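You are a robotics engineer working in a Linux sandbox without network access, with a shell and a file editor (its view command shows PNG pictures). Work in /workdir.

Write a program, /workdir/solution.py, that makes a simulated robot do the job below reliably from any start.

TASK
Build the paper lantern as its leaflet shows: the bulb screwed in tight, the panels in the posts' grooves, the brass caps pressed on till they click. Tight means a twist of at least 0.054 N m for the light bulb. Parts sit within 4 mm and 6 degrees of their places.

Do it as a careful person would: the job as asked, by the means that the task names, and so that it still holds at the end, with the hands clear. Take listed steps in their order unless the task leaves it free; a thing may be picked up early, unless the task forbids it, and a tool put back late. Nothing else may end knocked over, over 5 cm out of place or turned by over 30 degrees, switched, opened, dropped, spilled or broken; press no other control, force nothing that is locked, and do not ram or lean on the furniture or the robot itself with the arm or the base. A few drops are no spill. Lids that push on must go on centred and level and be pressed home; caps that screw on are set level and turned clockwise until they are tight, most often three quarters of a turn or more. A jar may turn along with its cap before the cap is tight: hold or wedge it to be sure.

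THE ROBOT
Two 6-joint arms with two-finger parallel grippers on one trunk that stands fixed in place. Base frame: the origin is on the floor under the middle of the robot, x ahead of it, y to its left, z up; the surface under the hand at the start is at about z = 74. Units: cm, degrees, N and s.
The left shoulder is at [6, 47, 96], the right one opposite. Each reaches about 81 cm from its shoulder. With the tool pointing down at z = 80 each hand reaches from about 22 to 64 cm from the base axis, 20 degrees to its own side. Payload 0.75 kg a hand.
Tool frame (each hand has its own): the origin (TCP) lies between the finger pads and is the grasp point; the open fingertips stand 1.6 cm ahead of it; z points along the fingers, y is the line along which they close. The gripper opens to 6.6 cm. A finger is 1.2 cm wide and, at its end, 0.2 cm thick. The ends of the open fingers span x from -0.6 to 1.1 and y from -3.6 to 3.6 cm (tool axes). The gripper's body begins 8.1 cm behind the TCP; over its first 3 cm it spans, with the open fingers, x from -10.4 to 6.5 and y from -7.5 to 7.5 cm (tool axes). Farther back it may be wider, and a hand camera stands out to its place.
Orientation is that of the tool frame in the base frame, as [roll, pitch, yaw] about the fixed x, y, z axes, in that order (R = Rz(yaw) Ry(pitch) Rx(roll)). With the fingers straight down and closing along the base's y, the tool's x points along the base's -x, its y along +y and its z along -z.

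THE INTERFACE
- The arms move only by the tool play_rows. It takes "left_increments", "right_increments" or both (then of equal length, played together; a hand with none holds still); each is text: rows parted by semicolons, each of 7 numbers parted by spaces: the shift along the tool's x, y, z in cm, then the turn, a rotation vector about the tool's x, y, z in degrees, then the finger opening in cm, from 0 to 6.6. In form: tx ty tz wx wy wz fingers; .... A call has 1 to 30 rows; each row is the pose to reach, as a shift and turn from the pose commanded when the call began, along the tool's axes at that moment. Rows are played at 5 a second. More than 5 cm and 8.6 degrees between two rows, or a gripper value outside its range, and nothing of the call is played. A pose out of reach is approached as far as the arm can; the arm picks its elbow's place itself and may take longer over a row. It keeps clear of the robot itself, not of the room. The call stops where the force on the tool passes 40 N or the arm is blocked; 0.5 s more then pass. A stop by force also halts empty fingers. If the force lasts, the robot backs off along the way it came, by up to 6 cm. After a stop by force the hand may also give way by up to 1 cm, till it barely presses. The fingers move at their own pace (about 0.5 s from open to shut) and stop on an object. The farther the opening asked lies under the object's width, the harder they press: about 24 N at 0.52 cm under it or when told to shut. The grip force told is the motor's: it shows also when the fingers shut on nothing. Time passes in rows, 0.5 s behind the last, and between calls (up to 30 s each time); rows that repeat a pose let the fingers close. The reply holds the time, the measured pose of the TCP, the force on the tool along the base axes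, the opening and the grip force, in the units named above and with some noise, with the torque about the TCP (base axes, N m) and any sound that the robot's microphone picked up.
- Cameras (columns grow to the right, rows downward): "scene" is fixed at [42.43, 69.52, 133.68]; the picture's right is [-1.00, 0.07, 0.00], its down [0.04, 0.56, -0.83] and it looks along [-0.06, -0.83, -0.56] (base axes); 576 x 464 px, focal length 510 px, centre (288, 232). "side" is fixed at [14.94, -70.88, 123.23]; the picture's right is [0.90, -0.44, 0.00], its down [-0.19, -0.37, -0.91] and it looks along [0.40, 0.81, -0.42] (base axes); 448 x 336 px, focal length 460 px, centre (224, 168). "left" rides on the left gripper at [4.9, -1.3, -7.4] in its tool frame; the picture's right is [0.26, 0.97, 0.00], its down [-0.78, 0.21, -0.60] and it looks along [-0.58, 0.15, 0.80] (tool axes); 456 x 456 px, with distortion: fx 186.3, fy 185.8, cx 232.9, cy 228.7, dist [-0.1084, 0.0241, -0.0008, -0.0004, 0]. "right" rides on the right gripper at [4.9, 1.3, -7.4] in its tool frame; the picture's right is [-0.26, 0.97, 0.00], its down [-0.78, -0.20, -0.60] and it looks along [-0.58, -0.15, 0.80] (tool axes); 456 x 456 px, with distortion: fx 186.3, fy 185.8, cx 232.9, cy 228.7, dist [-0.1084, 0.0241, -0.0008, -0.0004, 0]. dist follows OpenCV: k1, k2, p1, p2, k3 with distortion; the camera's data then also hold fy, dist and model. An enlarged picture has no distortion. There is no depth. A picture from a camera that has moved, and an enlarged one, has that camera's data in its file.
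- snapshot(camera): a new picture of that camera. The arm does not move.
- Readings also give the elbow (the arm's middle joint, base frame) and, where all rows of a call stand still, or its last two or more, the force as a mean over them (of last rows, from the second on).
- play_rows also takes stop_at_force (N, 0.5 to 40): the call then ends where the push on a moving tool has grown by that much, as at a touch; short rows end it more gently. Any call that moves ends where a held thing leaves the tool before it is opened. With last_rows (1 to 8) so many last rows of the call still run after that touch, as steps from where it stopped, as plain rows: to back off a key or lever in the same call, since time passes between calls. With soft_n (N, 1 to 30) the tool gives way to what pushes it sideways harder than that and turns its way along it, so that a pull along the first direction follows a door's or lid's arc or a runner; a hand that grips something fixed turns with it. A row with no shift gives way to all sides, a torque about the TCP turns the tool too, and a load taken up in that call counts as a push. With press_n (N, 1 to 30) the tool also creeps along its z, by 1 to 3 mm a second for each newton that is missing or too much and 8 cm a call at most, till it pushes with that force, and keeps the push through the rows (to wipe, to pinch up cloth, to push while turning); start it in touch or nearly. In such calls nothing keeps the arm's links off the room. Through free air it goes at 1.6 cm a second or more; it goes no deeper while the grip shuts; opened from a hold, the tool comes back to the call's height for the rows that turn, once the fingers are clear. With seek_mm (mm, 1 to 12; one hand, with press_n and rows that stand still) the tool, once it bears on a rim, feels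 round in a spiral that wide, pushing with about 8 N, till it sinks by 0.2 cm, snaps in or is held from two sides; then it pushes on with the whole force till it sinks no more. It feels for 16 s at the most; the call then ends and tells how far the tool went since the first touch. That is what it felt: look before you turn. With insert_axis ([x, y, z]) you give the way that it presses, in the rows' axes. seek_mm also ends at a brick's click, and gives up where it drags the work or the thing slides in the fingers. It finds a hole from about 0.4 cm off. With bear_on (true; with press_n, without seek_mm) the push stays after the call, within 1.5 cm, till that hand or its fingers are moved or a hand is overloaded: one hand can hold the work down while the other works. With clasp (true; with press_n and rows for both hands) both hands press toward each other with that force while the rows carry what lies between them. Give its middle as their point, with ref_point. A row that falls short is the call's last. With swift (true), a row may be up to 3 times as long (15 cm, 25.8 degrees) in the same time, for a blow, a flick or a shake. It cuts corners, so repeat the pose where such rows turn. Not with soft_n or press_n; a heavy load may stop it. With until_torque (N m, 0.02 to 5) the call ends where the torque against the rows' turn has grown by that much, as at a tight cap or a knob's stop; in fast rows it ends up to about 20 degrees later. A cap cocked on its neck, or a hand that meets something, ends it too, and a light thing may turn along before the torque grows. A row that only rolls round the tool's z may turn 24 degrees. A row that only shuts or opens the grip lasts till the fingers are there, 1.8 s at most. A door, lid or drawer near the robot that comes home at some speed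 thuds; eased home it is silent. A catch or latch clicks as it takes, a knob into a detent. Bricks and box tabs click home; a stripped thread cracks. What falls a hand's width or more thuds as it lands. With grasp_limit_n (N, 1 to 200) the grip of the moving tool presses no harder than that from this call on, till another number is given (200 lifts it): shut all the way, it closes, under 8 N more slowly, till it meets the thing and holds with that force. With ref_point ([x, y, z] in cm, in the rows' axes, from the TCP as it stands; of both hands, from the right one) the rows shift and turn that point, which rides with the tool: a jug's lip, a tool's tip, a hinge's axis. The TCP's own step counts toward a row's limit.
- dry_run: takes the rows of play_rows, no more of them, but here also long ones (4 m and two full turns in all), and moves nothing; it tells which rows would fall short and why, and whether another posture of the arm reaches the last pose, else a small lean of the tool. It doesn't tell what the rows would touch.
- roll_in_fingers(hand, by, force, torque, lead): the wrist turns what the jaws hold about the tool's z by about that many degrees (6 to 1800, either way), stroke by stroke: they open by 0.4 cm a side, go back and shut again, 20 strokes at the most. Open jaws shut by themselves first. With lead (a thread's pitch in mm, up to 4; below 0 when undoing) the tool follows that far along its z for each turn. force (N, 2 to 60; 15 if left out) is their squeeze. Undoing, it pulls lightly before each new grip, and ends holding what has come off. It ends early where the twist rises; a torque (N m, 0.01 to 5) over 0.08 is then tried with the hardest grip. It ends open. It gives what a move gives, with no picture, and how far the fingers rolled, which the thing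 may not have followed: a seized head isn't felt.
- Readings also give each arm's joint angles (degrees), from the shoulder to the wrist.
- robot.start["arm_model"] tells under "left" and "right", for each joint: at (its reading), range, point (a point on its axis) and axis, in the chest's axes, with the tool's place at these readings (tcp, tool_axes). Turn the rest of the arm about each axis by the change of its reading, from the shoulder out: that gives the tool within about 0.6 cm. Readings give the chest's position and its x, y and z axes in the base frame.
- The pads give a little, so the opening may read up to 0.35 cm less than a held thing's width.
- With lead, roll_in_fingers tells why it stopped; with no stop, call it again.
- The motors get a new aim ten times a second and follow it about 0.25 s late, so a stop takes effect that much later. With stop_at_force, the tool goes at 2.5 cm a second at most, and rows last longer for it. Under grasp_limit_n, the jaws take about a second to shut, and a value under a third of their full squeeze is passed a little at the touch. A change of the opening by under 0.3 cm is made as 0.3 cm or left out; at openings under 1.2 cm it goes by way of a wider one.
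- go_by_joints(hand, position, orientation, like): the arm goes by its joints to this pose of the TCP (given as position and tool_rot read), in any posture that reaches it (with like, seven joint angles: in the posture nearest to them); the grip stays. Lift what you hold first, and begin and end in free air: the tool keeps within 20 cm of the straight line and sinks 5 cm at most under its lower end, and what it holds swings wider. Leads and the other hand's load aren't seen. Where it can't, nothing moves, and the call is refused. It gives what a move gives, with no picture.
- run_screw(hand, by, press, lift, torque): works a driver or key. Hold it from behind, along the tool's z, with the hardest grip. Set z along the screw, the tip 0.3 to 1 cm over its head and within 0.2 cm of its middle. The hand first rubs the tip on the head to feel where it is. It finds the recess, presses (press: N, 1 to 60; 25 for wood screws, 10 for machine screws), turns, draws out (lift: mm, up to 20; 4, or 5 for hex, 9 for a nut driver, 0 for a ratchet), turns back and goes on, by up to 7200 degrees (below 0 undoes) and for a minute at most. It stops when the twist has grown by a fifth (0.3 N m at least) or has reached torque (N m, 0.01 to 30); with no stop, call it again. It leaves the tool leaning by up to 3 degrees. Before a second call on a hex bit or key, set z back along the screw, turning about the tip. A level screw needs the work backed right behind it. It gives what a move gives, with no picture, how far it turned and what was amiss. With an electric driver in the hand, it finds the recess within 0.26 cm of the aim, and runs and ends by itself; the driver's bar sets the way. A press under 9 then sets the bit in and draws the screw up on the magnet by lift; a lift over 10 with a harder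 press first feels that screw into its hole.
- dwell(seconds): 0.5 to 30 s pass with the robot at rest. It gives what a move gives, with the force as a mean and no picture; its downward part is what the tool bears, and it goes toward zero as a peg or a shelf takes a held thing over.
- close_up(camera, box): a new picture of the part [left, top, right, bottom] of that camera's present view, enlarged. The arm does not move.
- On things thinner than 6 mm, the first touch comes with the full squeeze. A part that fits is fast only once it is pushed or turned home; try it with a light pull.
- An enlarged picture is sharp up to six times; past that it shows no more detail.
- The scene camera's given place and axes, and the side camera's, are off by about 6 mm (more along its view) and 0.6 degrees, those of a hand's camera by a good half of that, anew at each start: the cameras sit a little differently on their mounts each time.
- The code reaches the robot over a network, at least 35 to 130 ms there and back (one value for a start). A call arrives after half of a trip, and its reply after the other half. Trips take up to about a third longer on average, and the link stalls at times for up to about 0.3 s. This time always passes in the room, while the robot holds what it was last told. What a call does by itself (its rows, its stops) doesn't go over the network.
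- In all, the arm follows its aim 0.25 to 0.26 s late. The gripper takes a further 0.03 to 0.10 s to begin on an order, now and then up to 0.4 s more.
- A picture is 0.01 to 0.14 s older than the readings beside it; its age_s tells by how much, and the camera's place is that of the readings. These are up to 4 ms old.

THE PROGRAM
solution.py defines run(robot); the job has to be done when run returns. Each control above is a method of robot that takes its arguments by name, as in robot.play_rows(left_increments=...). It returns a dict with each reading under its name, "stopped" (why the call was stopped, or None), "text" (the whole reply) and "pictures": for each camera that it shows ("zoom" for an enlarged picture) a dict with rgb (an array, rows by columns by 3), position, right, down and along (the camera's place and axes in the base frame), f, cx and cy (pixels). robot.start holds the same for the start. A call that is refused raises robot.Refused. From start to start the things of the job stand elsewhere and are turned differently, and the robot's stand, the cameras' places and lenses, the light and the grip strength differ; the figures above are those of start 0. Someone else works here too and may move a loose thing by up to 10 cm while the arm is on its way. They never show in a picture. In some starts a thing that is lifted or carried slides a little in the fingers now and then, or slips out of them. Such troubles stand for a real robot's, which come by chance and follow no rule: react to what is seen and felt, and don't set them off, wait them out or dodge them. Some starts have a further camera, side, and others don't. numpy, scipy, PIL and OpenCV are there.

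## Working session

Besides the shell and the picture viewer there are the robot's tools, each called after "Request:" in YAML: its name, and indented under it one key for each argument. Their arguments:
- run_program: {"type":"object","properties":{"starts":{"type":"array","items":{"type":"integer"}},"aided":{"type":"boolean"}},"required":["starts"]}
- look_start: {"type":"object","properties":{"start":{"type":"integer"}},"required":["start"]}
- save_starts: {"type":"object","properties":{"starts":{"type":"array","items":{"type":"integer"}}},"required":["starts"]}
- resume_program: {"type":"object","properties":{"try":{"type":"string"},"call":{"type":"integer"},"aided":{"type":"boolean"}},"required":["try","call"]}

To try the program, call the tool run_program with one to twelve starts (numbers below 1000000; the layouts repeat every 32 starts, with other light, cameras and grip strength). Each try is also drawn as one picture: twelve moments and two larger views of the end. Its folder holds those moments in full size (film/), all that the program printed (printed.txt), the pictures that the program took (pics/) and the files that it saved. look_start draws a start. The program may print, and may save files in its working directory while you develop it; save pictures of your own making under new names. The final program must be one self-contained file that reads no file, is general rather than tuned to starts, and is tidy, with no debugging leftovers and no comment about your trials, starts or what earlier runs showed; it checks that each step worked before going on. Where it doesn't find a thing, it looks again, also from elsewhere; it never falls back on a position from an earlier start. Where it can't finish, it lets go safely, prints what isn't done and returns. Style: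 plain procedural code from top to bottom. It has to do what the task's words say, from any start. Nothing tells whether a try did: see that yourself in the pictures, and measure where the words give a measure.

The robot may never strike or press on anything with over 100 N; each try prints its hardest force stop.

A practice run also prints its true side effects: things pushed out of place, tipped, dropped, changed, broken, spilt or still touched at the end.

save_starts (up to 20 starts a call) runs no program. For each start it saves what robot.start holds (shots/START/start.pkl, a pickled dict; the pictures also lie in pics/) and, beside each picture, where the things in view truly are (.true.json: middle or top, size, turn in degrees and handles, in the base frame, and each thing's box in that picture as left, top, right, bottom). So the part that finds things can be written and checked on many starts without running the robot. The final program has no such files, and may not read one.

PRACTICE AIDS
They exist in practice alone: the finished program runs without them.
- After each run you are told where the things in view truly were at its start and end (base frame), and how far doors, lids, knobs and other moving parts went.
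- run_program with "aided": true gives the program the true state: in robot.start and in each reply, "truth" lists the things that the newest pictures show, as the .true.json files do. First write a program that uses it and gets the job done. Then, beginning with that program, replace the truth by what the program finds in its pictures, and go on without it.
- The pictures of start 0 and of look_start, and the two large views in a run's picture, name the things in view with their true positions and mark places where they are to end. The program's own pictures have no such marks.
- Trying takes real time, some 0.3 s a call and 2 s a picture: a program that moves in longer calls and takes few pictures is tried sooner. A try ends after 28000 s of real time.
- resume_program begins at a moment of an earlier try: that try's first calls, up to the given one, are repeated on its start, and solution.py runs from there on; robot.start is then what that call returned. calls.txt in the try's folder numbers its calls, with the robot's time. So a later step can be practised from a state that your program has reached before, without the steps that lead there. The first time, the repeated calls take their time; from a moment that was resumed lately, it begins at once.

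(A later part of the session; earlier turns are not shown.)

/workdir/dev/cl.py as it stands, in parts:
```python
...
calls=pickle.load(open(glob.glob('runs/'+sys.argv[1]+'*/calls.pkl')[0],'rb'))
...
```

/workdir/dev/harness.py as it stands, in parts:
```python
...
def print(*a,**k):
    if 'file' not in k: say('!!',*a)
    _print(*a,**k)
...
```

View /workdir/runs/054_start170/film.png

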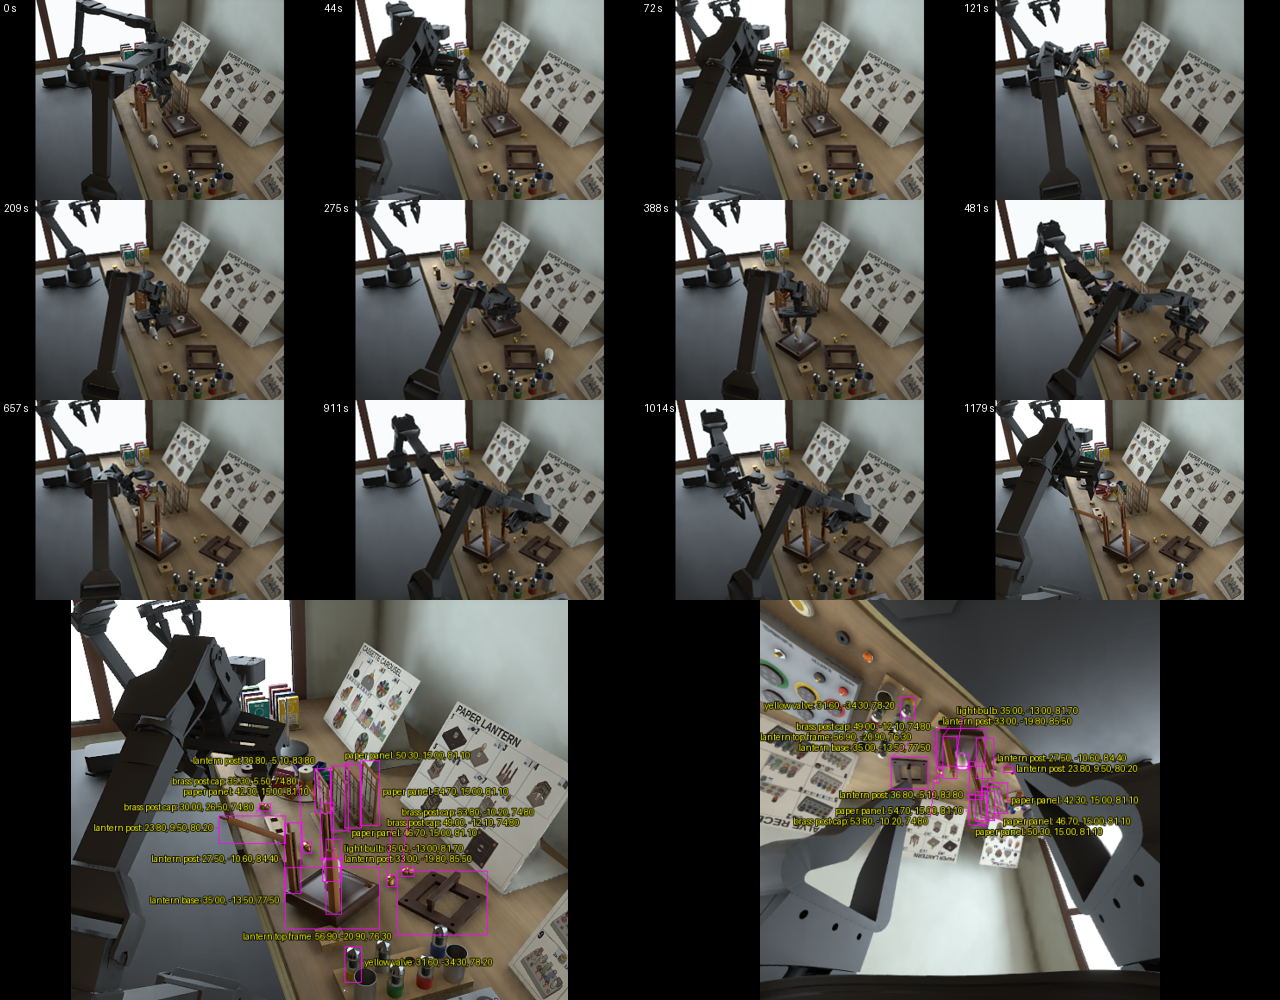

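```bash
cd /workdir; ls runs/054_start170/ runs/054_start170/film; ls runs/054_start170/pics | wc -l; cat src/k_site.py
```

```text
runs/054_start170/:
calls.txt
film
film.png
pics
printed.txt
solution.py

runs/054_start170/film:
00_0s.png
01_44s.png
02_72s.png
03_121s.png
04_209s.png
05_275s.png
06_388s.png
07_481s.png
08_657s.png
09_911s.png
10_1014s.png
11_1179s.png
868


# ---------------------------------------------------------------- a site where the arms can build
# The base seldom lies where all its sides can be reached. It is too heavy for an outstretched arm to
# lift, so it is slid to a better site, once what is in the way has been moved.

HOPELESS = 100.0


def imagine_built(cell, site, kind):
    """The cell as it will be, with the base at a site, when the parts of a kind have their turn."""
    draft = copy_of(cell)
    draft["poses"]["base"] = site
    for earlier in list(GOALS)[:list(GOALS).index(kind)]:
        for name, goals in zip(parts(cell, earlier), GOALS[earlier]):
            draft["poses"][name], draft["parents"][name] = goals[0], "base"
    return draft


def fitting_ease(cell, kind, sites, most):
    """For each site, how easily the posts or the panels get there, each to the seat that suits it."""
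    names = parts(cell, kind)
    table = np.full((len(names), 4, len(sites)), -HOPELESS)
    for hand in HANDS:
        taking = np.array([ease_of_taking(cell, hand, name) for name in names])
        tried = np.where((taking >= np.sort(taking)[:, -60:-59]) | (most > 0), taking, -np.inf).max(0)
        for k, goals in enumerate(GOALS[kind]):
            goals = goals if most else goals[:2]
            costs = np.tile(drop_costs(goals), len(sites))[:, None]
            places = (sites[:, None] @ goals).reshape(-1, 4, 4)
            there = ease(cell, hand, names[0], places, "held", tried - costs, RISE[kind], most)
            there = there.reshape(len(sites), len(goals), -1).max(1) - np.where(np.isfinite(tried), tried, 0)
            table[:, k] = np.maximum(table[:, k], (taking[:, None] + there).max(2))
    return np.max([table[range(len(names)), order].sum(0) for order in itertools.permutations(range(4), len(names))], 0)


def distances_to(bodies, sites):
    return gaps([(sites, SHAPES["base"]["boxes"])], box_list(bodies))


def body_of(cell, name):
    return [(pose_of(cell, name), shape_of(name)["boxes"])]


def loose_parts(cell):
    return [name for name in parts(cell, *RESTS) if cell["parents"][name] != "base"]


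def fixed_bodies(cell):
    return cell["scenery"] + loose_bodies(cell, parts(cell, "base", *RESTS))


def base_path(cell, site, margin=0.3):
    """Poses through which the base can slide to a site, a margin off the racks and clear of most loose parts."""
    start, share = levelled(pose_of(cell, "base"), site[2, 3]), np.linspace(0, 1, 9)
    angle = wrap(heading(site[:3, 0]) - heading(start[:3, 0]), np.pi / 2)
    early, late = np.clip(2 * share, 0, 1), np.clip(2 * share - 1, 0, 1)
    bow, paths, costs = 1 - np.abs(1 - 2 * share), [], []
    for aside in [np.zeros(3), *(3.5 * turn_z(all_round(8))[:, :3, 0]), *(6 * turn_z(all_round(8))[:, :3, 0])]:
        for moving, turning in ((share, share), (late, early), (early, late))[:3 if abs(angle) > 8 * DEG else 1]:
            shifts = np.outer(moving, (site - start)[:3, 3] * (1, 1, 0)) + np.outer(bow, aside)
            paths.append(shift(*shifts.T) @ start @ turn_z(turning * angle))
            costs.append(np.linalg.norm(np.diff(shifts, axis=0), axis=1).sum() / 5 + 0.5 * (moving is not share))
    hindrances = [(fixed_bodies(cell), margin, 100), (fixed_bodies(cell), 1.0, 2)]
    for bodies, wanted, cost in hindrances + [(body_of(cell, name), 1.0, RELAY_COST) for name in loose_parts(cell)]:
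        distances = distances_to(bodies, np.concatenate(paths)).reshape(len(paths), -1)
        needed = np.minimum(distances[:, 0] - 0.05, np.clip(distances[:, -1] - 0.05, 0, wanted))
        costs += cost * (distances.min(1) < needed) - 0.3 * np.minimum(distances, 2).mean(1)
    return paths[np.argmin(costs)] if np.min(costs) < 50 else None


def sliding_grip(cell, path):
    """How many poses of a path the base can be slid through in one grip, and the ease, the hand and that grip.

    With the bulb in, the fingers have to pass under it.
    """
    options = []
    for hand in HANDS:
        before = ease_of_taking(cell, hand, "base")
        if cell["parents"]["bulb"] == "base" and not holder_of(cell, "base"):
            before[GRIPS["base"]["taken"][:, 2, 2] < -np.cos(50 * DEG)] = -np.inf
        scores = np.minimum.accumulate(ease(cell, hand, "base", path, "taken", before, 0.5))
        options += [(k + 1, row.max(), hand, np.argmax(row))
                    for k, row in enumerate(scores) if k and row.max() > -np.inf]
    return max(options, key=lambda option: option[0] + option[1] / 3, default=(0, -np.inf, None, None))


def best_taking(cell, name):
    return max(ease_of_taking(cell, hand, name).max() for hand in HANDS)


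def in_the_way(cell, path, spare=()):
    """The loose parts that lie on the base's path, or that could no longer be taken with the lantern at its end.

    So do the caps within the spare bodies, which are places kept for the frame.
    """
    names = []
    for name in loose_parts(cell):
        distances, later = distances_to(body_of(cell, name), path), imagine_built(cell, path[-1], kind_of(name))
        on_path = distances[-1] < 1.3 or distances.min() < min(0.6, distances[0] - 0.1)
        on_spare = kind_of(name) == "cap" and any(
            gaps([(pose[None], boxes)], box_list(body_of(cell, name)))[0] < 0 for pose, boxes in spare)
        if on_path or on_spare or best_taking(later, name) < min(-6, best_taking(cell, name) - 2):
            names.append(name)
    return names


def best_clearing(cell, name, path, spare=()):
    """The best move that takes a part off the base's path."""
    kept_free = [(pose, np.array([block(7.5, 7.5, 0, 3)])) for pose in path[::2]]
    kept_free += [(path[-1], np.array([block(9, 9, 0, 20)], float)), *spare]
    goals = path[-1] @ np.concatenate(GOALS[kind_of(name)])
    return best_relay(dict(cell, reserved=kept_free), name, goals, imagine_built(cell, path[-1], kind_of(name)))


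def wall_eases(cell, site):
    for kind in ("panel", "post"):
        yield fitting_ease(imagine_built(cell, site, kind), kind, site[None], 1200)[0]


def site_eases(cell, site, stuck):
    """The eases of all that is to be done with the lantern at a site. Those that are soon worked out come first."""
    for name in stuck:
        yield best_taking(imagine_built(cell, site, kind_of(name)), name) / 2
    clear, path = copy_of(cell), base_path(cell, site, 1.0)
    yield -10 * HOPELESS * (path is None)
    if path is None:
        return
    for name in in_the_way(cell, path):
        yield best_clearing(cell, name, path)[0] if name == "frame" else best_taking(cell, name) - RELAY_COST
        del clear["poses"][name]
    for name in set(parts(clear, *RESTS)) - set(stuck):
        yield best_taking(imagine_built(clear, site, kind_of(name)), name) / 2
    if not np.allclose(site, pose_of(cell, "base")):
        yield -RELAY_COST - np.linalg.norm((path[-1] - path[0])[:3, 3]) / 8
        yield -HOPELESS * (sliding_grip(clear, path)[0] < 3)
    over = site @ shift(0, 0, BULB_TIGHT + 6.5)
    yield -HOPELESS * (max(free_stroke(imagine_built(clear, site, "bulb"), hand, over)[0] for hand in HANDS) < 50 * DEG)
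    yield from wall_eases(clear, site)


def likely_sites(cell):
    """The sites at which the base has room, with a rough ease for each."""
    sites = (shift(*table_spots(cell, 1.5).T)[:, None] @ turn_z(all_round(6, np.pi / 2))).reshape(-1, 4, 4)
    nearest = apply(inverse(pose_of(cell, "racks")) @ sites, np.c_[7 * CORNERS, np.zeros(4)])[..., 0].min(1)
    roomy = (nearest > TABLE_EDGE) & (distances_to(fixed_bodies(cell), sites) > 0.9)
    sites = np.r_[[pose_of(cell, "base")], sites[roomy]]
    upright = (sites @ shift(0, 0, BULB_TIGHT + 5.5))[:, None] @ tool_turn(all_round(3), 0)
    scores = np.max([reach_ease(cell, hand, upright, 1, 35 * DEG).max(1) for hand in HANDS], 0)
    sites, scores = sites[np.isfinite(scores)], scores[np.isfinite(scores)]
    for name in parts(cell, *RESTS):
        cost = 20 if name == "frame" else RELAY_COST if best_taking(cell, name) > -np.inf else HOPELESS
        scores -= cost * np.clip((3 - distances_to(body_of(cell, name), sites)) / 2, 0, 1)
    unbuilt = imagine_built(cell, shift(0, 0, -50), "panel")
    scores += np.concatenate([fitting_ease(unbuilt, "panel", sites[k:k + 200], 0) for k in range(0, len(sites), 200)])
    return sites, scores + RELAY_COST * np.isclose(sites, pose_of(cell, "base")).all((1, 2))


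def choose_site(cell):
    """Tries the likely sites, those unlike the ones tried before first, till no better one is to be expected."""
    sites, scores = likely_sites(cell)
    stuck = [name for name in parts(cell, *RESTS) if best_taking(cell, name) < -LAST_RESORT]
    best, best_ease, likeness = pose_of(cell, "base"), -10 * HOPELESS, np.zeros(len(sites))
    for count in range(min(len(sites), 300)):
        k = np.argmax(scores - likeness)
        if scores.max() - 7 < best_ease or count > max(14, -best_ease):
            break
        total = 0
        for term in site_eases(cell, sites[k], stuck):
            total += max(term, -10 * HOPELESS if term > -np.inf else -HOPELESS)
            if total < best_ease:
                break
        if total > best_ease:
            best, best_ease = sites[k], total
        turns = np.abs(wrap(heading(sites[:, :3, 0]) - heading(sites[k, :3, 0]), np.pi / 2))
        apart = np.linalg.norm(sites[:, :2, 3] - sites[k, :2, 3], axis=1)
        likeness = np.maximum(likeness, 6 * (apart + 10 * turns < 4))
        scores[k] = -np.inf
    return best


def clear_path(cell, path, spare=()):
    for _ in range(16):
        locate_lost(cell)
        names = [name for name in parts(cell, *GOALS) if holder_of(cell, name)] or in_the_way(cell, path, spare)
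        if not names:
            return
        (score, hand, grip, place), name = max(((best_clearing(cell, name, path, spare), name) for name in names),
                                               key=lambda move: move[0][0])
        if holder_of(cell, name):
            insist(score > -np.inf, f"there is no place for {name}")
            put_down(cell, hand, place)
        elif score > -np.inf:
            pick_up(cell, hand, name, grip)
        else:
            return


def path_length(path):
    """How far a corner of the base is from where the path would bring it."""
    return np.linalg.norm(apply(path[-1], FRAME_HOLES) - apply(path[0], FRAME_HOLES), axis=1).max()


def watch_base(cell, against):
    loosen(cell, "base", doubt((0.15, 0.15, 0.1), (1, 1, 7)))
    return sharpen(cell, "base", against, FRAME_HOLES, 0.1, ["base"], rounds=2)["base"] or find_turned(cell)


def slide_base(cell, path):
    """Takes the base by its socket and draws it along a path. The hand bears its weight, or it would not turn."""
    count, _, hand, grip = sliding_grip(cell, path)
    take_hold(cell, hand, "base", grip)
    make_room(cell, hand, posture(shoulder(cell, hand), tool_for(cell, hand, path[:count])))
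    ease_in(cell, hand, (path[0], 0 * Z))
    site, pull = path[-1], np.zeros(3)
    for _ in range(7):
        path = base_path(cell, site) if watch_base(cell, hand) else None
        count = 0 if path is None or path_length(path) < 0.5 else sliding_grip(cell, path)[0]
        if count < 2:
            break
        if path_length(path) > 7:
            count = min(count, max(5, sum(path_length([path[0], place]) < 5 for place in path)))
        path = path[1:count]
        if ease_in(cell, hand, *[(shift(*pull) @ place, 0 * Z) for place in path])["stopped"]:
            break
        pull = np.clip(pull / 2 + (path[-1] - pose_of(cell, "base"))[:3, 3] * (0.7, 0.7, 0), -1.5, 1.5)
    place = levelled(pose_of(cell, "base"), site[2, 3])
    ease_in(cell, hand, (place, -WEIGHT["base"] * Z))
    let_go(cell, hand, place, resting_doubt("base", place, 0.4, 4))
    if not (sharpen(cell, "base", None, FRAME_HOLES, 0.05, ["base"], rounds=3)["base"] or find_turned(cell)):
        lose(cell, "base")


def set_base(cell, site):
    """Brings the base to the site, or as near to it as a few grips do, and makes room round it."""
    for _ in range(4):
        locate_lost(cell)
        path = base_path(cell, site)
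        if path is None or path_length(path) < 0.9:
            break
        clear_path(cell, path)
        if np.allclose(path[0], pose_of(cell, "base"), atol=0.3) and sliding_grip(cell, path)[0] > 1:
            slide_base(cell, path)
    locate_lost(cell)
    clear_path(cell, levelled(pose_of(cell, "base"), site[2, 3])[None])


def take_site(cell):
    """Brings the base to the best site that it can be brought to, and gives that site."""
    for _ in range(3):
        site = choose_site(cell)
        persist(cell, set_base, site)
        if cKDTree(apply(site, FRAME_HOLES)).query(apply(pose_of(cell, "base"), FRAME_HOLES))[0].max() < 2.5:
            break
    return site


def keep_site(cell, site):
    """Brings the base back to its site if it has shifted to a much worse one."""
    here = levelled(pose_of(cell, "base"), site[2, 3])
    set_base(cell, site if sum(wall_eases(cell, here)) < sum(wall_eases(cell, site)) - 2 * RELAY_COST else here)


def make_way(cell):
    """Where the frame has to change hands and caps lie on the only places for that, moves these away."""
    check_places(cell, on_table(cell))
    goals, bare, spare = seat(cell, GOALS["frame"][0]), copy_of(cell), []
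    for cap in parts(cell, "cap"):
        del bare["poses"][cap]
    if max(best_move(cell, "frame", goals)[0], best_relay(cell, "frame", goals, cell)[0]) < -LAST_RESORT:
        place = best_relay(bare, "frame", goals, bare)[3]
        spare = [] if place is None else [(place, np.array([block(8.5, 8.5, 0, 3)]))]
    if spare or len(free_hands(cell)) < 2:
        clear_path(cell, pose_of(cell, "base")[None], spare)
```

```bash
cd /workdir && python3 - <<'E'
from PIL import Image
d='runs/054_start170/film/'
ims=[Image.open(d+n) for n in ('03_121s.png','05_275s.png','06_388s.png','08_657s.png')]
print(ims[0].size)
w,h=ims[0].size
o=Image.new('RGB',(1200,1000))
for i,m in enumerate(ims):
    o.paste(m.crop((int(w*.3),int(h*.45),int(w*.85),h)).resize((600,500),Image.LANCZOS),(600*(i%2),500*(i//2)))
o.save('/tmp/m.png')
E
sed -n '/^def set_scenery/,/^# ----/p' src/g_finding.py; sed -n '/^def table_spots/,/^def onward_ease/p' src/i_handling.py; grep -n "TABLE_EDGE" src/*.py; sed -n '/^def bench/,/^def outlooks/p' src/g_finding.py
```

```text
(640, 400)
def set_scenery(cell):
    """Keeps the arms off what is no part of the job: the leaflets behind the kit and the other kits beside it."""
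    if "racks" not in cell["poses"]:
        cell["scenery"], cell["ceiling"] = [], [(np.eye(4), np.array([((22, -90, 70), (90, 90, 93)),
                                                                       ((66, -90, 70), (90, 90, 108))], float))]
        return
    rack = pose_of(cell, "racks")
    leaning = np.array([((0, 0, 0), (12, 100, 34))], float)
    cell["scenery"] = [(rack @ shift(33.7, -25, 0) @ turn_y(28 * DEG), leaning),
                       (rack @ shift(28.5, -149, 0) @ turn_y(28 * DEG), leaning),
                       (rack, np.array([((-1, -110, 0), (20, -43.2, 8.6)), ((-2, -110, 0), (20.7, -42.7, 1.7)),
                                        ((-9, -110, 0), (-1, -53, 5)), ((-1.9, -36.9, 0), (3.1, -32.2, 2)),
                                        ((2.5, 15.2, 0), (26, 38, 5.5)), ((-9, 32, 0), (34, 90, 12))], float))]
    cell["ceiling"] = []


# ---------------------------------------------------------------- which way the posts' grooves face
def table_spots(cell, step):
    """Points of the table before the leaflets that things may be put on."""
    return apply(pose_of(cell, "racks"), grid_points(np.arange(-5, 27, step), np.arange(-39, 9, step), [0]))


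def resting_places(cell, name, margin, count):
    """Some poses at which a part may be put down from above, a margin away from everything else."""
    rests = RESTS.get(kind_of(name), turn_z(all_round(12)))
    places = (shift(*table_spots(cell, 1.5).T)[:, None] @ rests).reshape(-1, 4, 4)
    places = cell["random"].permutation(places)[:5 * count]
    fixed = box_list(cell["scenery"] + loose_bodies(cell, [name]) + cell["reserved"])
    way_down = [(shift(0, 0, up) @ places, shape_of(name)["boxes"]) for up in (0, 3)]
    return places[gaps(way_down, fixed, margin + 0.1) > margin][:count]


def onward_ease(cell, name, places, goals, worth, rise):
src/i_handling.py:7:TABLE_EDGE = -8.0
src/i_handling.py:234:            near_edge = np.maximum(TABLE_EDGE + 11 - (inverse(pose_of(cell, "racks")) @ places)[:, 0, 3], 0)
src/k_site.py:146:    roomy = (nearest > TABLE_EDGE) & (distances_to(fixed_bodies(cell), sites) > 0.9)
def bench(cell):
    """The places on the table where a part of the kit may be."""
    if "racks" in cell["poses"]:
        return apply(pose_of(cell, "racks"), grid_points(np.arange(-9, 42, 0.5), np.arange(-49, 28, 0.5), [0]))
    return grid_points(np.arange(23, 72, 0.5), np.arange(-62, 48, 0.5), [TABLE])


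def fixed_cameras(cell):
    return [camera for camera in cell["lenses"] if camera.split()[0] not in HANDS]


def free_hands(cell):
    return [hand for hand in HANDS if not cell["arms"][hand]["holds"]]


def outlooks(cell, point, distances, margin, count):
```

View /tmp/m.png

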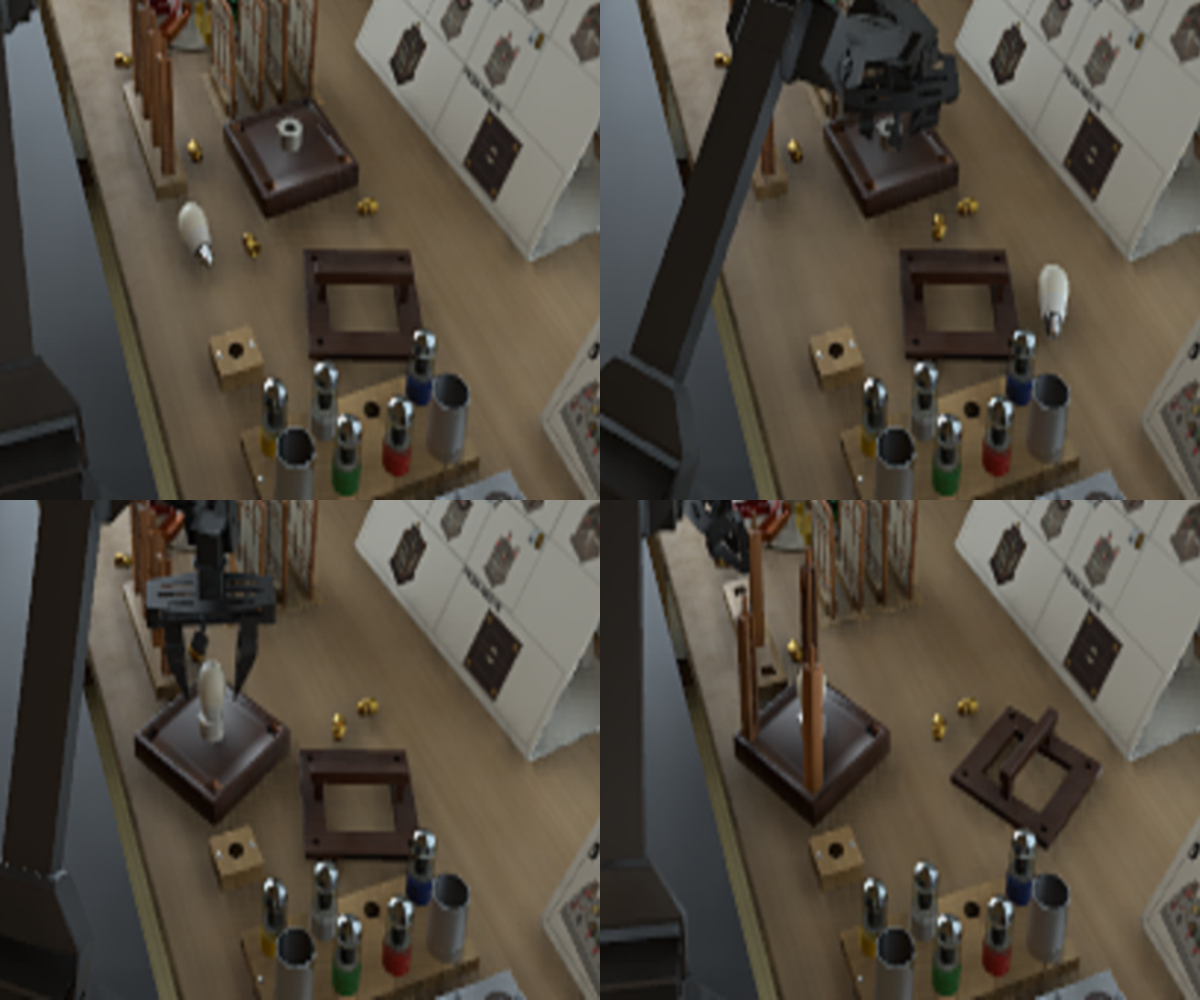

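```bash
cd /workdir && cat dev/cl.py; head -c 600 runs/054_start170/calls.txt; echo; python3 - <<'E'
import re
L=open('/workdir/runs/054_start170/calls.txt').read().splitlines()
print(len(L))
for l in L[300:420:6]: print(l[:90])
E
ls runs/054_start170/pics | sed -n '1,8p'
```

```text
import pickle,glob,numpy as np,sys
np.set_printoptions(precision=1,suppress=True,linewidth=200)
calls=pickle.load(open(glob.glob('runs/'+sys.argv[1]+'*/calls.pkl')[0],'rb'))
h=sys.argv[2]
for n,name,a,r in calls:
    if int(sys.argv[3])<=n<=int(sys.argv[4]):
        rows=a.get(h+'_increments','').split(';')
        print(n,name,len(rows),np.array(rows[-1].split(),float),(r['stopped'] or '')[:25],r[h+'_position'],r[h+'_tool_rot'],'F',r[h+'_force'],r[h+'_width'],r[h+'_grasp_force'])
1 0.8 s go_by_joints
2 1.5 s go_by_joints
3 4.5 s play_rows
4 7.4 s play_rows
5 7.5 s close_up
6 7.8 s close_up
7 8.1 s close_up
8 8.2 s close_up
9 8.4 s close_up
10 8.6 s close_up
11 12.8 s play_rows
12 12.9 s close_up
13 13.0 s close_up
14 18.6 s play_rows
15 18.6 s close_up
16 18.8 s close_up
17 26.8 s play_rows
18 28.9 s play_rows
19 28.9 s close_up
20 29.1 s close_up
21 36.5 s play_rows
22 36.5 s close_up
23 36.7 s close_up
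24 43.8 s play_rows
25 43.9 s close_up
26 50.0 s play_rows
27 50.0 s close_up
28 55.7 s play_rows
29 55.7 s close_up
30 63.7 s play_rows
31 66.2 s play_rows
32 66.3 s 
797
301 582.5 s play_rows
307 592.1 s play_rows
313 601.0 s close_up
319 609.8 s play_rows
325 618.6 s close_up
331 625.5 s close_up
337 636.0 s play_rows
343 641.1 s play_rows
349 648.4 s play_rows
355 659.5 s play_rows
361 672.4 s play_rows
367 679.1 s play_rows
373 690.4 s close_up
379 701.3 s play_rows
385 707.5 s play_rows
391 720.1 s play_rows
397 722.4 s close_up
403 725.9 s close_up
409 727.7 s close_up
415 734.5 s close_up
000_left.json
000_left.png
000_right.json
000_right.png
000_scene.json
000_scene.png
000_side.json
000_side.png
```

```bash
cd /workdir && cat src/i_handling.py | sed -n '30,310p'; sed -n '/^def set_post/,/^# ----/p' src/j_steps.py
```

```text
    return shift(0, 0, max(0.03 - gap, 0))


def reach_for(cell, hand, name, grip, width):
    """Looks at a part once more from close by and puts the open fingers round it."""
    planned = pose_of(cell, name) @ grip
    go_to(cell, hand, planned @ shift(0, 0, -BACK), opening=widest_opening(cell, hand, name, planned, width), hold=1)
    seen = sharpen(cell, name, hand, [grip[:3, 3]], 0.12, [name], rounds=3)[name]
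    if seen == 0 or (not seen and cell["parents"][name] is None):
        lose(cell, name)
    insist(seen, f"{name} is not where it was")
    tool = pose_of(cell, name) @ grip
    insist(np.linalg.norm(tool - planned) < 1.5, f"{name} has moved")
    tool = off_table(cell, hand, tool) @ tool
    make_room(cell, hand, [posture(shoulder(cell, hand), tool)])
    settle(cell, hand, tool @ shift(0, 0, -2.8), 0.25)
    settle(cell, hand, tool, 0.2, tries=2)
    insist(np.linalg.norm((pose_of(cell, hand) - tool)[:3, 3]) < 1, "the fingers have met something")
    if borne(cell, hand):
        cell["arms"][hand]["trim"] = np.zeros(6)
        go_straight(cell, hand, shift(0, 0, max((pose_of(cell, hand) - tool)[2, 3], 0) + 0.05) @ tool)


def shut_on(cell, hand, name, grip):
    """Shuts the fingers on the part between them, which is then taken to move with the hand."""
    holding = GRIPS[kind_of(name)]
    taken, held = holding["taken"][grip], holding["held"][grip]
    tool = pose_of(cell, name) @ taken
    set_fingers(cell, hand, 0, grasp_limit_n=holding["squeeze"])
    miss = to_twist(inverse(pose_of(cell, hand)) @ tool) * (1, 0, 1, 0, 1, 0)
    if cell["parents"][name] in (None, "racks"):
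        cell["rested"][name] = cell["poses"][name], cell["parents"][name]
    set_frame(cell, name, from_twist(miss) @ inverse(held), doubt(0.01, 0.1), hand)
    loosen(cell, name, slide_doubt(cell, name, 0.15, 2))
    if kind_of(name) in LYING:
        askew = max(abs(held[2, 1]), abs(taken[2, 1] - held[2, 1]))
        loosen(cell, name, doubt(0.03, (2, 2, 4 + 30 * askew * (askew < 0.7)), held))
    cell["arms"][hand].update(holds=name, lift=WEIGHT.get(name, 0))


def take_hold(cell, hand, name, grip):
    taken, width = (GRIPS[kind_of(name)][key][grip] for key in ("taken", "width"))
    cell["tried"] = cell["tried"][-3:] + [(hand, pose_of(cell, name) @ taken)]
    reach_for(cell, hand, name, taken, width)
    shut_on(cell, hand, name, grip)


def lift(cell, hand, rise):
    """Lifts what the hand has taken, and looks how it sits in the fingers."""
    go_straight(cell, hand, shift(0, 0, rise) @ pose_of(cell, hand), 1.2, hold=1)
    line_up(cell, hand, None, shape_of(cell["arms"][hand]["holds"])["boxes"][0], 0.25)


def pick_up(cell, hand, name, grip):
    rise = lift_for(cell, name)
    take_hold(cell, hand, name, grip)
    lift(cell, hand, rise)
    cell["tried"] = []


def let_go(cell, hand, pose, covariance, parent=None):
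    """Opens the fingers and draws back. The part is taken to be at this pose."""
    arm = cell["arms"][hand]
    name, tool = arm["holds"], pose_of(cell, hand)
    arm.update(holds=None, lift=0)
    set_frame(cell, name, pose, covariance, parent)
    set_fingers(cell, hand, widest_opening(cell, hand, name, tool, arm["width"] + 0.2))
    go_straight(cell, hand, tool @ shift(0, 0, -BACK))


def tool_for(cell, hand, place):
    """The tool's pose that brings the held part to a place."""
    return place @ inverse(cell["poses"][cell["arms"][hand]["holds"]])


def bring_over(cell, hand, place, rise=LIFT):
    go_to(cell, hand, tool_for(cell, hand, shift(0, 0, rise) @ place), hold=1)
    make_room(cell, hand, [posture(shoulder(cell, hand), tool_for(cell, hand, place))])


def hover(cell, hand, place, tolerance=0.2, tries=3):
    """Brings the held part to a place in free air."""
    name = cell["arms"][hand]["holds"]
    settle(cell, hand, tool_for(cell, hand, place), tolerance, cell["poses"][name][:3, 3], tries)
    if np.linalg.norm((pose_of(cell, name) - place)[:3, 3]) > 1.4:
        loosen(cell, name, leeway_of(cell, name))
        raise RuntimeError(f"{name} does not get over its place")


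def ease_in(cell, hand, *steps, pace=0.8):
    """Goes on through places of the held part, each with the force that it exerts if it is held up there."""
    return push(cell, hand, [(tool_for(cell, hand, place), force) for place, force in steps], pace)


def line_up(cell, hand, onto, points, tolerance, others=(), afresh=False):
    """Looks at the held part, and at what it goes onto, till some points of it are known well against that.

    Where the cameras at hand do not suffice, the other hand comes to look. Afresh, what was seen before is
    doubted and that hand first looks from new places. A part that may lie anywhere can be put down unseen.
    """
    name = cell["arms"][hand]["holds"]
    axis = cell["poses"][name][:3, 2]
    loosen(cell, name, slide_doubt(cell, name, 0.15, 3))
    if onto:
        loosen(cell, "base", doubt((0.1, 0.1, 0), (0, 0, 0.7)))
    names = [onto] * bool(onto) + list(others) + [name]
    working = grown(arm_at(cell, hand, joints(cell, hand)), 5)
    if afresh:
        loosen(cell, name, slide_doubt(cell, name, 0.6, 8))
        for frame in [side + " shoulder" for side in HANDS] + fixed_cameras(cell):
            loosen(cell, frame, doubt(0.2, 0.1))
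        sharpen(cell, name, onto, points, tolerance / 3, names, OTHER[hand], working, 3, cell["lenses"])
    seen = sharpen(cell, name, onto, points, tolerance, names)
    if onto and not seen[name]:
        seen.update(sharpen(cell, name, hand, points, tolerance, [name], rounds=2))
    if not seen[name]:
        loosen(cell, name, slide_doubt(cell, name, 0.5, 20))
    if not seen[name] or seen.get(onto) == 0 or point_doubt(cell, onto, name, points) > 2 * tolerance:
        again = sharpen(cell, name, onto, points, tolerance, names, OTHER[hand], working, 3)
        if onto and seen[onto] == again[onto] == 0:
            lose(cell, "base")
        insist(not onto or "base" not in cell["lost"], "the base has moved")
        insist(seen[name] or again[name] or (not onto and kind_of(name) in RESTS), f"{name} is not seen in the hand")
    insist(cell["poses"][name][:3, 2] @ axis > 0.7, f"{name} lies the other way round in the hand")


def on_table(cell):
    return [name for name in parts(cell, "base", *RESTS) if cell["parents"][name] is None]


def lower_onto(cell, hand, place):
    """Brings the held part down on a free place."""
    name = cell["arms"][hand]["holds"]
    if not cell["lost"]:
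        check_places(cell, [other for other in on_table(cell) if np.linalg.norm((pose_of(cell, other) - place)[:2, 3])
                            < 11 + sum(np.abs(shape_of(part)["boxes"][..., :2]).max() for part in (name, other))])
    others = box_list(GROUND[1:] + loose_bodies(cell, ["racks"] * (kind_of(name) not in RESTS)))
    insist(gaps([(place[None], shape_of(name)["boxes"])], others)[0] > 0, f"the place for {name} is taken")
    bring_over(cell, hand, place)
    line_up(cell, hand, None, [(0, 0, 0)], 0.2)
    place = off_table(cell, hand, tool_for(cell, hand, place)) @ place
    hover(cell, hand, shift(0, 0, 1.2) @ place, 0.3)
    ease_in(cell, hand, (place, -(1 + cell["arms"][hand]["lift"]) * Z))


def put_down(cell, hand, place):
    name = cell["arms"][hand]["holds"]
    lower_onto(cell, hand, place)
    let_go(cell, hand, place, resting_doubt(name, place, 0.4, 6))
    sharpen(cell, name, hand, [(0, 0, 0)], 0.15, [name], rounds=2)


def regrip(cell, hand, grip, place):
    """Stands the held part on the table and shifts the fingers on it, opened so little that it cannot fall."""
    arm = cell["arms"][hand]
    name = arm["holds"]
    cell["regripped"].append(name)
    lower_onto(cell, hand, place)
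    upright = levelled(pose_of(cell, name), place[2, 3])
    upright[:2, 3] += (pose_of(cell, hand)[:2, 3] - upright[:2, 3]) @ np.outer(*[pose_of(cell, hand)[:2, 1]] * 2)
    arm["holds"] = None
    set_frame(cell, name, upright, resting_doubt(name, upright, 0.2, 2))
    set_fingers(cell, hand, arm["width"] + 0.8)
    go_straight(cell, hand, upright @ GRIPS[kind_of(name)]["taken"][grip], 0.8)
    shut_on(cell, hand, name, grip)
    lift(cell, hand, LIFT)


def table_spots(cell, step):
    """Points of the table before the leaflets that things may be put on."""
    return apply(pose_of(cell, "racks"), grid_points(np.arange(-5, 27, step), np.arange(-39, 9, step), [0]))


def resting_places(cell, name, margin, count):
    """Some poses at which a part may be put down from above, a margin away from everything else."""
    rests = RESTS.get(kind_of(name), turn_z(all_round(12)))
    places = (shift(*table_spots(cell, 1.5).T)[:, None] @ rests).reshape(-1, 4, 4)
    places = cell["random"].permutation(places)[:5 * count]
    fixed = box_list(cell["scenery"] + loose_bodies(cell, [name]) + cell["reserved"])
    way_down = [(shift(0, 0, up) @ places, shape_of(name)["boxes"]) for up in (0, 3)]
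    return places[gaps(way_down, fixed, margin + 0.1) > margin][:count]


def onward_ease(cell, name, places, goals, worth, rise):
    """For each of the places, how easily a part gets from there to one of the goals, each of which has a worth."""
    loose, before, results = as_if_loose(cell, name), worth[:, None] - GRIPS[kind_of(name)]["cost"], []
    for hand in HANDS:
        at_goal = ease(loose, hand, name, goals, "held", before, rise, 2000).max(0)
        results.append(ease(loose, hand, name, places, "taken", at_goal, most=3000).max(1))
    return np.max(results, 0) - RELAY_COST


def best_relay(cell, name, goals, later):
    """The best move to a place on the table, from where the part can go on to a goal in a later cell."""
    best, taking = (-np.inf, None, None, None), [ease_of_taking(cell, hand, name) for hand in HANDS]
    for margin, count, further in ((4, 300, 0), (2.5, 500, 0), (1.5, 800, 1), (1, 1200, 2)):
        enough = best[0] > np.max(taking) - (3 + further) * RELAY_COST or np.max(taking) == -np.inf
        places = [] if enough else resting_places(cell, name, margin, count)
        if len(places):
            putting = np.array([ease(cell, hand, name, places, "held", before, most=2000)
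                                for hand, before in zip(HANDS, taking)])
            worth = onward_ease(later, name, places, goals, np.zeros(len(goals)), RISE[kind_of(name)])
            for _ in range(further):
                worth = np.maximum(worth, onward_ease(later, name, places, places, worth - RELAY_COST, LIFT))
            near_edge = np.maximum(TABLE_EDGE + 11 - (inverse(pose_of(cell, "racks")) @ places)[:, 0, 3], 0)
            scores = putting + (worth - near_edge / 4)[:, None]
            hand, k, grip = np.unravel_index(np.argmax(scores), scores.shape)
            best = max(best, (scores[hand, k, grip], HANDS[hand], grip, places[k]), key=lambda move: move[0])
    return best


def best_regrip(cell, name, goals):
    """The best place on the table to stand a held post or panel on, and the grip near the present one to change to."""
    hand, grips, loose = holder_of(cell, name), GRIPS[kind_of(name)], as_if_loose(cell, name)
    change, places = cell["poses"][name] @ grips["taken"], resting_places(cell, name, 2.5, 400)
    near = (np.linalg.norm(change[:, :3, 3], axis=1) < 2.5) & (change[:, 1, 1] > 0.9)
    before = np.where(near, -grips["cost"], -np.inf) - drop_costs(goals)[:, None]
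    at_goal = ease(loose, hand, name, goals, "held", before, RISE[kind_of(name)]).max(0)
    scores = ease(loose, hand, name, places, "taken", ease(cell, hand, name, places, "held", 0) + at_goal)
    k, grip = np.unravel_index(np.argmax(scores), scores.shape)
    return scores[k, grip] - 2 * RELAY_COST, hand, grip, places[k]


def relay_guess(cell, names, goals):
    """For each part, seat and hand that takes the part, a guess at the ease by way of the table.

    It is harder where the hand has to change, which it cannot for a part that does not rest on the table.
    """
    loose, kind = as_if_loose(cell, names[0]), kind_of(names[0])
    taking = np.array([[ease_of_taking(cell, hand, name).max() for hand in HANDS] for name in names])
    setting = np.array([[ease(loose, hand, names[0], places, "held", -GRIPS[kind]["cost"], RISE[kind]).max()
                         for hand in HANDS] for places in goals])
    costs = (2 * RELAY_COST, 5 * RELAY_COST) if kind in RESTS else (LAST_RESORT + 2 * RELAY_COST, np.inf)
    return (taking[:, None, :, None] + setting[:, None] - np.where(np.eye(2), *costs)).max(3)


def room_at(cell, hand, goals):
    """For each goal of the held part, how much room the hand and its joints would have there."""
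    tools = tool_for(cell, hand, goals)
    return np.minimum(clearance(cell, hand, tools, cell["arms"][hand]["width"], room(cell)),
                      10 * joint_room(posture(shoulder(cell, hand), tools)))


def fetch(cell, name, goals):
    """Takes a part so that it can be brought to one of the goals, if need be by way of a place on the table.

    Gives the hand that has it and the goal's index.
    """
    kind = kind_of(name)
    for _ in range(10):
        locate_lost(cell)
        holder = holder_of(cell, name)
        score, hand, grip, goal = best_move(cell, name, goals, drop_costs(goals), RISE[kind])
        relay, passable = (-np.inf,), holder and room_at(cell, holder, goals).max() > -0.2
        if kind in RESTS and score < -1.5 * RELAY_COST:
            relay = best_relay(cell, name, goals, cell)
        elif holder and score < -LAST_RESORT and cell["regripped"].count(name) < (2 if passable else 8):
            relay = best_regrip(cell, name, goals)
        elif not holder and score < -LAST_RESORT:
            guess, taker = max(zip(relay_guess(cell, [name], [goals])[0, 0], HANDS))
            relay = guess, taker, np.argmax(ease_of_taking(cell, taker, name))
        if holder and relay[0] > score and kind in RESTS:
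            put_down(cell, holder, relay[3])
        elif holder and relay[0] > score:
            regrip(cell, holder, *relay[2:])
        elif holder and score > -np.inf:
            return holder, goal
        elif holder:
            insist(passable, f"{name} is held so that it cannot be put anywhere")
            return holder, np.argmax(room_at(cell, holder, goals))
        else:
            score, hand, grip = max((score, hand, grip), relay[:3], key=lambda move: move[0])
            insist(score > -np.inf, f"{name} is out of reach")
            pick_up(cell, hand, name, grip)
    raise RuntimeError(f"{name} cannot be brought to its place")
def set_post(cell, name, corner):
    """Dips a corner of the post's foot into the hole, draws it into the hole's corner and rights the post there."""
    for attempt in range(8):
        hand, _ = fetch(cell, name, seat(cell, GOALS["post"][corner]))
        hole = seat(cell, post_place(corner))
        bring_over(cell, hand, hole, 5)
        side = tipping_sides(cell, hand, hole)[attempt % 2]
        go_straight(cell, hand, tool_for(cell, hand, tipped_post(hole, side, 0.3, 3)), hold=1)
        line_up(cell, hand, "base", [(0, 0, 0)], 0.06, afresh=attempt > 0)
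        hole = seat(cell, post_place(corner))
        draw = hole[:3, :2] @ unit(side)
        hover(cell, hand, tipped_post(hole, side, 0.3, 2.5))
        ease_in(cell, hand, (tipped_post(hole, side, 0.25, 1.85), -0.8 * Z),
                (tipped_post(hole, side, 0, 1.6), 0.8 * draw - 1.2 * Z))
        ease_in(cell, hand, (shift(0, 0, 1.5) @ hole, 0.4 * draw - 1.5 * Z))
        if depth_at(cell, name, hole) > -1.65:
            ease_in(cell, hand, (shift(0, 0, 0.8) @ hole, -1.5 * Z))
        if depth_at(cell, name, hole) > -1.2:
            ease_in(cell, hand, (hole, -3 * Z))
            line_up(cell, hand, "base", [(0, 0, 0)], 0.15)
            offset = pose_of(cell, name) - seat(cell, post_place(corner))
            if np.hypot(*offset[:2, 3]) < 0.9 and abs(offset[2, 3]) < 0.4:
                let_go(cell, hand, post_place(corner), doubt((0.03, 0.03, 0.1), (0.7, 0.7, 1)), "base")
                return
        ease_in(cell, hand, (shift(0, 0, 3.5 + depth_at(cell, name, hole)) @ pose_of(cell, name), 0 * Z))
    raise RuntimeError(f"{name} does not go into its hole")


# ---------------------------------------------------------------- the panels
```

```bash
cd /workdir && python3 - <<'E'
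import glob,json,os
from PIL import Image,ImageDraw
L=[l.split() for l in open('/workdir/runs/054_start170/calls.txt').read().splitlines()]
cu=[(int(l[0]),float(l[1])) for l in L if l[3] in('close_up','snapshot')]
ps=sorted(p for p in glob.glob('runs/054_start170/pics/*.png') if not os.path.basename(p).startswith('000'))
print(len(cu),len(ps),ps[:3])
sel=[(c,p) for c,p in zip(cu,ps) if 640<c[1]<740][:30]
o=Image.new('RGB',(6*230,5*230))
for i,(c,p) in enumerate(sel):
    m=Image.open(p).convert('RGB'); m.thumbnail((230,230)); ImageDraw.Draw(m).text((3,3),'%d %.0fs'%c,fill=(255,255,0)); o.paste(m,(230*(i%6),230*(i//6)))
o.save('/tmp/m.png')
print(' '.join(l[0]+':'+l[1]+l[3][0] for l in L[345:402]))
E
```

```text
430 430 ['runs/054_start170/pics/006_zoom.png', 'runs/054_start170/pics/007_zoom.png', 'runs/054_start170/pics/008_zoom.png']
346:645.2p 347:645.3c 348:646.9p 349:648.4p 350:648.5c 351:653.5p 352:657.3p 353:657.3c 354:658.4p 355:659.5p 356:660.9p 357:662.8p 358:662.9c 359:669.9p 360:670.8p 361:672.4p 362:672.5c 363:673.5p 364:674.2p 365:675.8p 366:677.7p 367:679.1p 368:680.0p 369:681.8p 370:686.0p 371:686.1c 372:690.3p 373:690.4c 374:696.0p 375:696.0c 376:696.4c 377:697.6p 378:699.0p 379:701.3p 380:702.3p 381:703.2p 382:703.3c 383:703.7c 384:706.3p 385:707.5p 386:709.2p 387:711.2p 388:711.2c 389:714.9p 390:715.0c 391:720.1p 392:720.2c 393:720.6c 394:721.0c 395:721.4c 396:722.0c 397:722.4c 398:724.5p 399:724.6c 400:725.0c 401:725.4c 402:725.8c
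```

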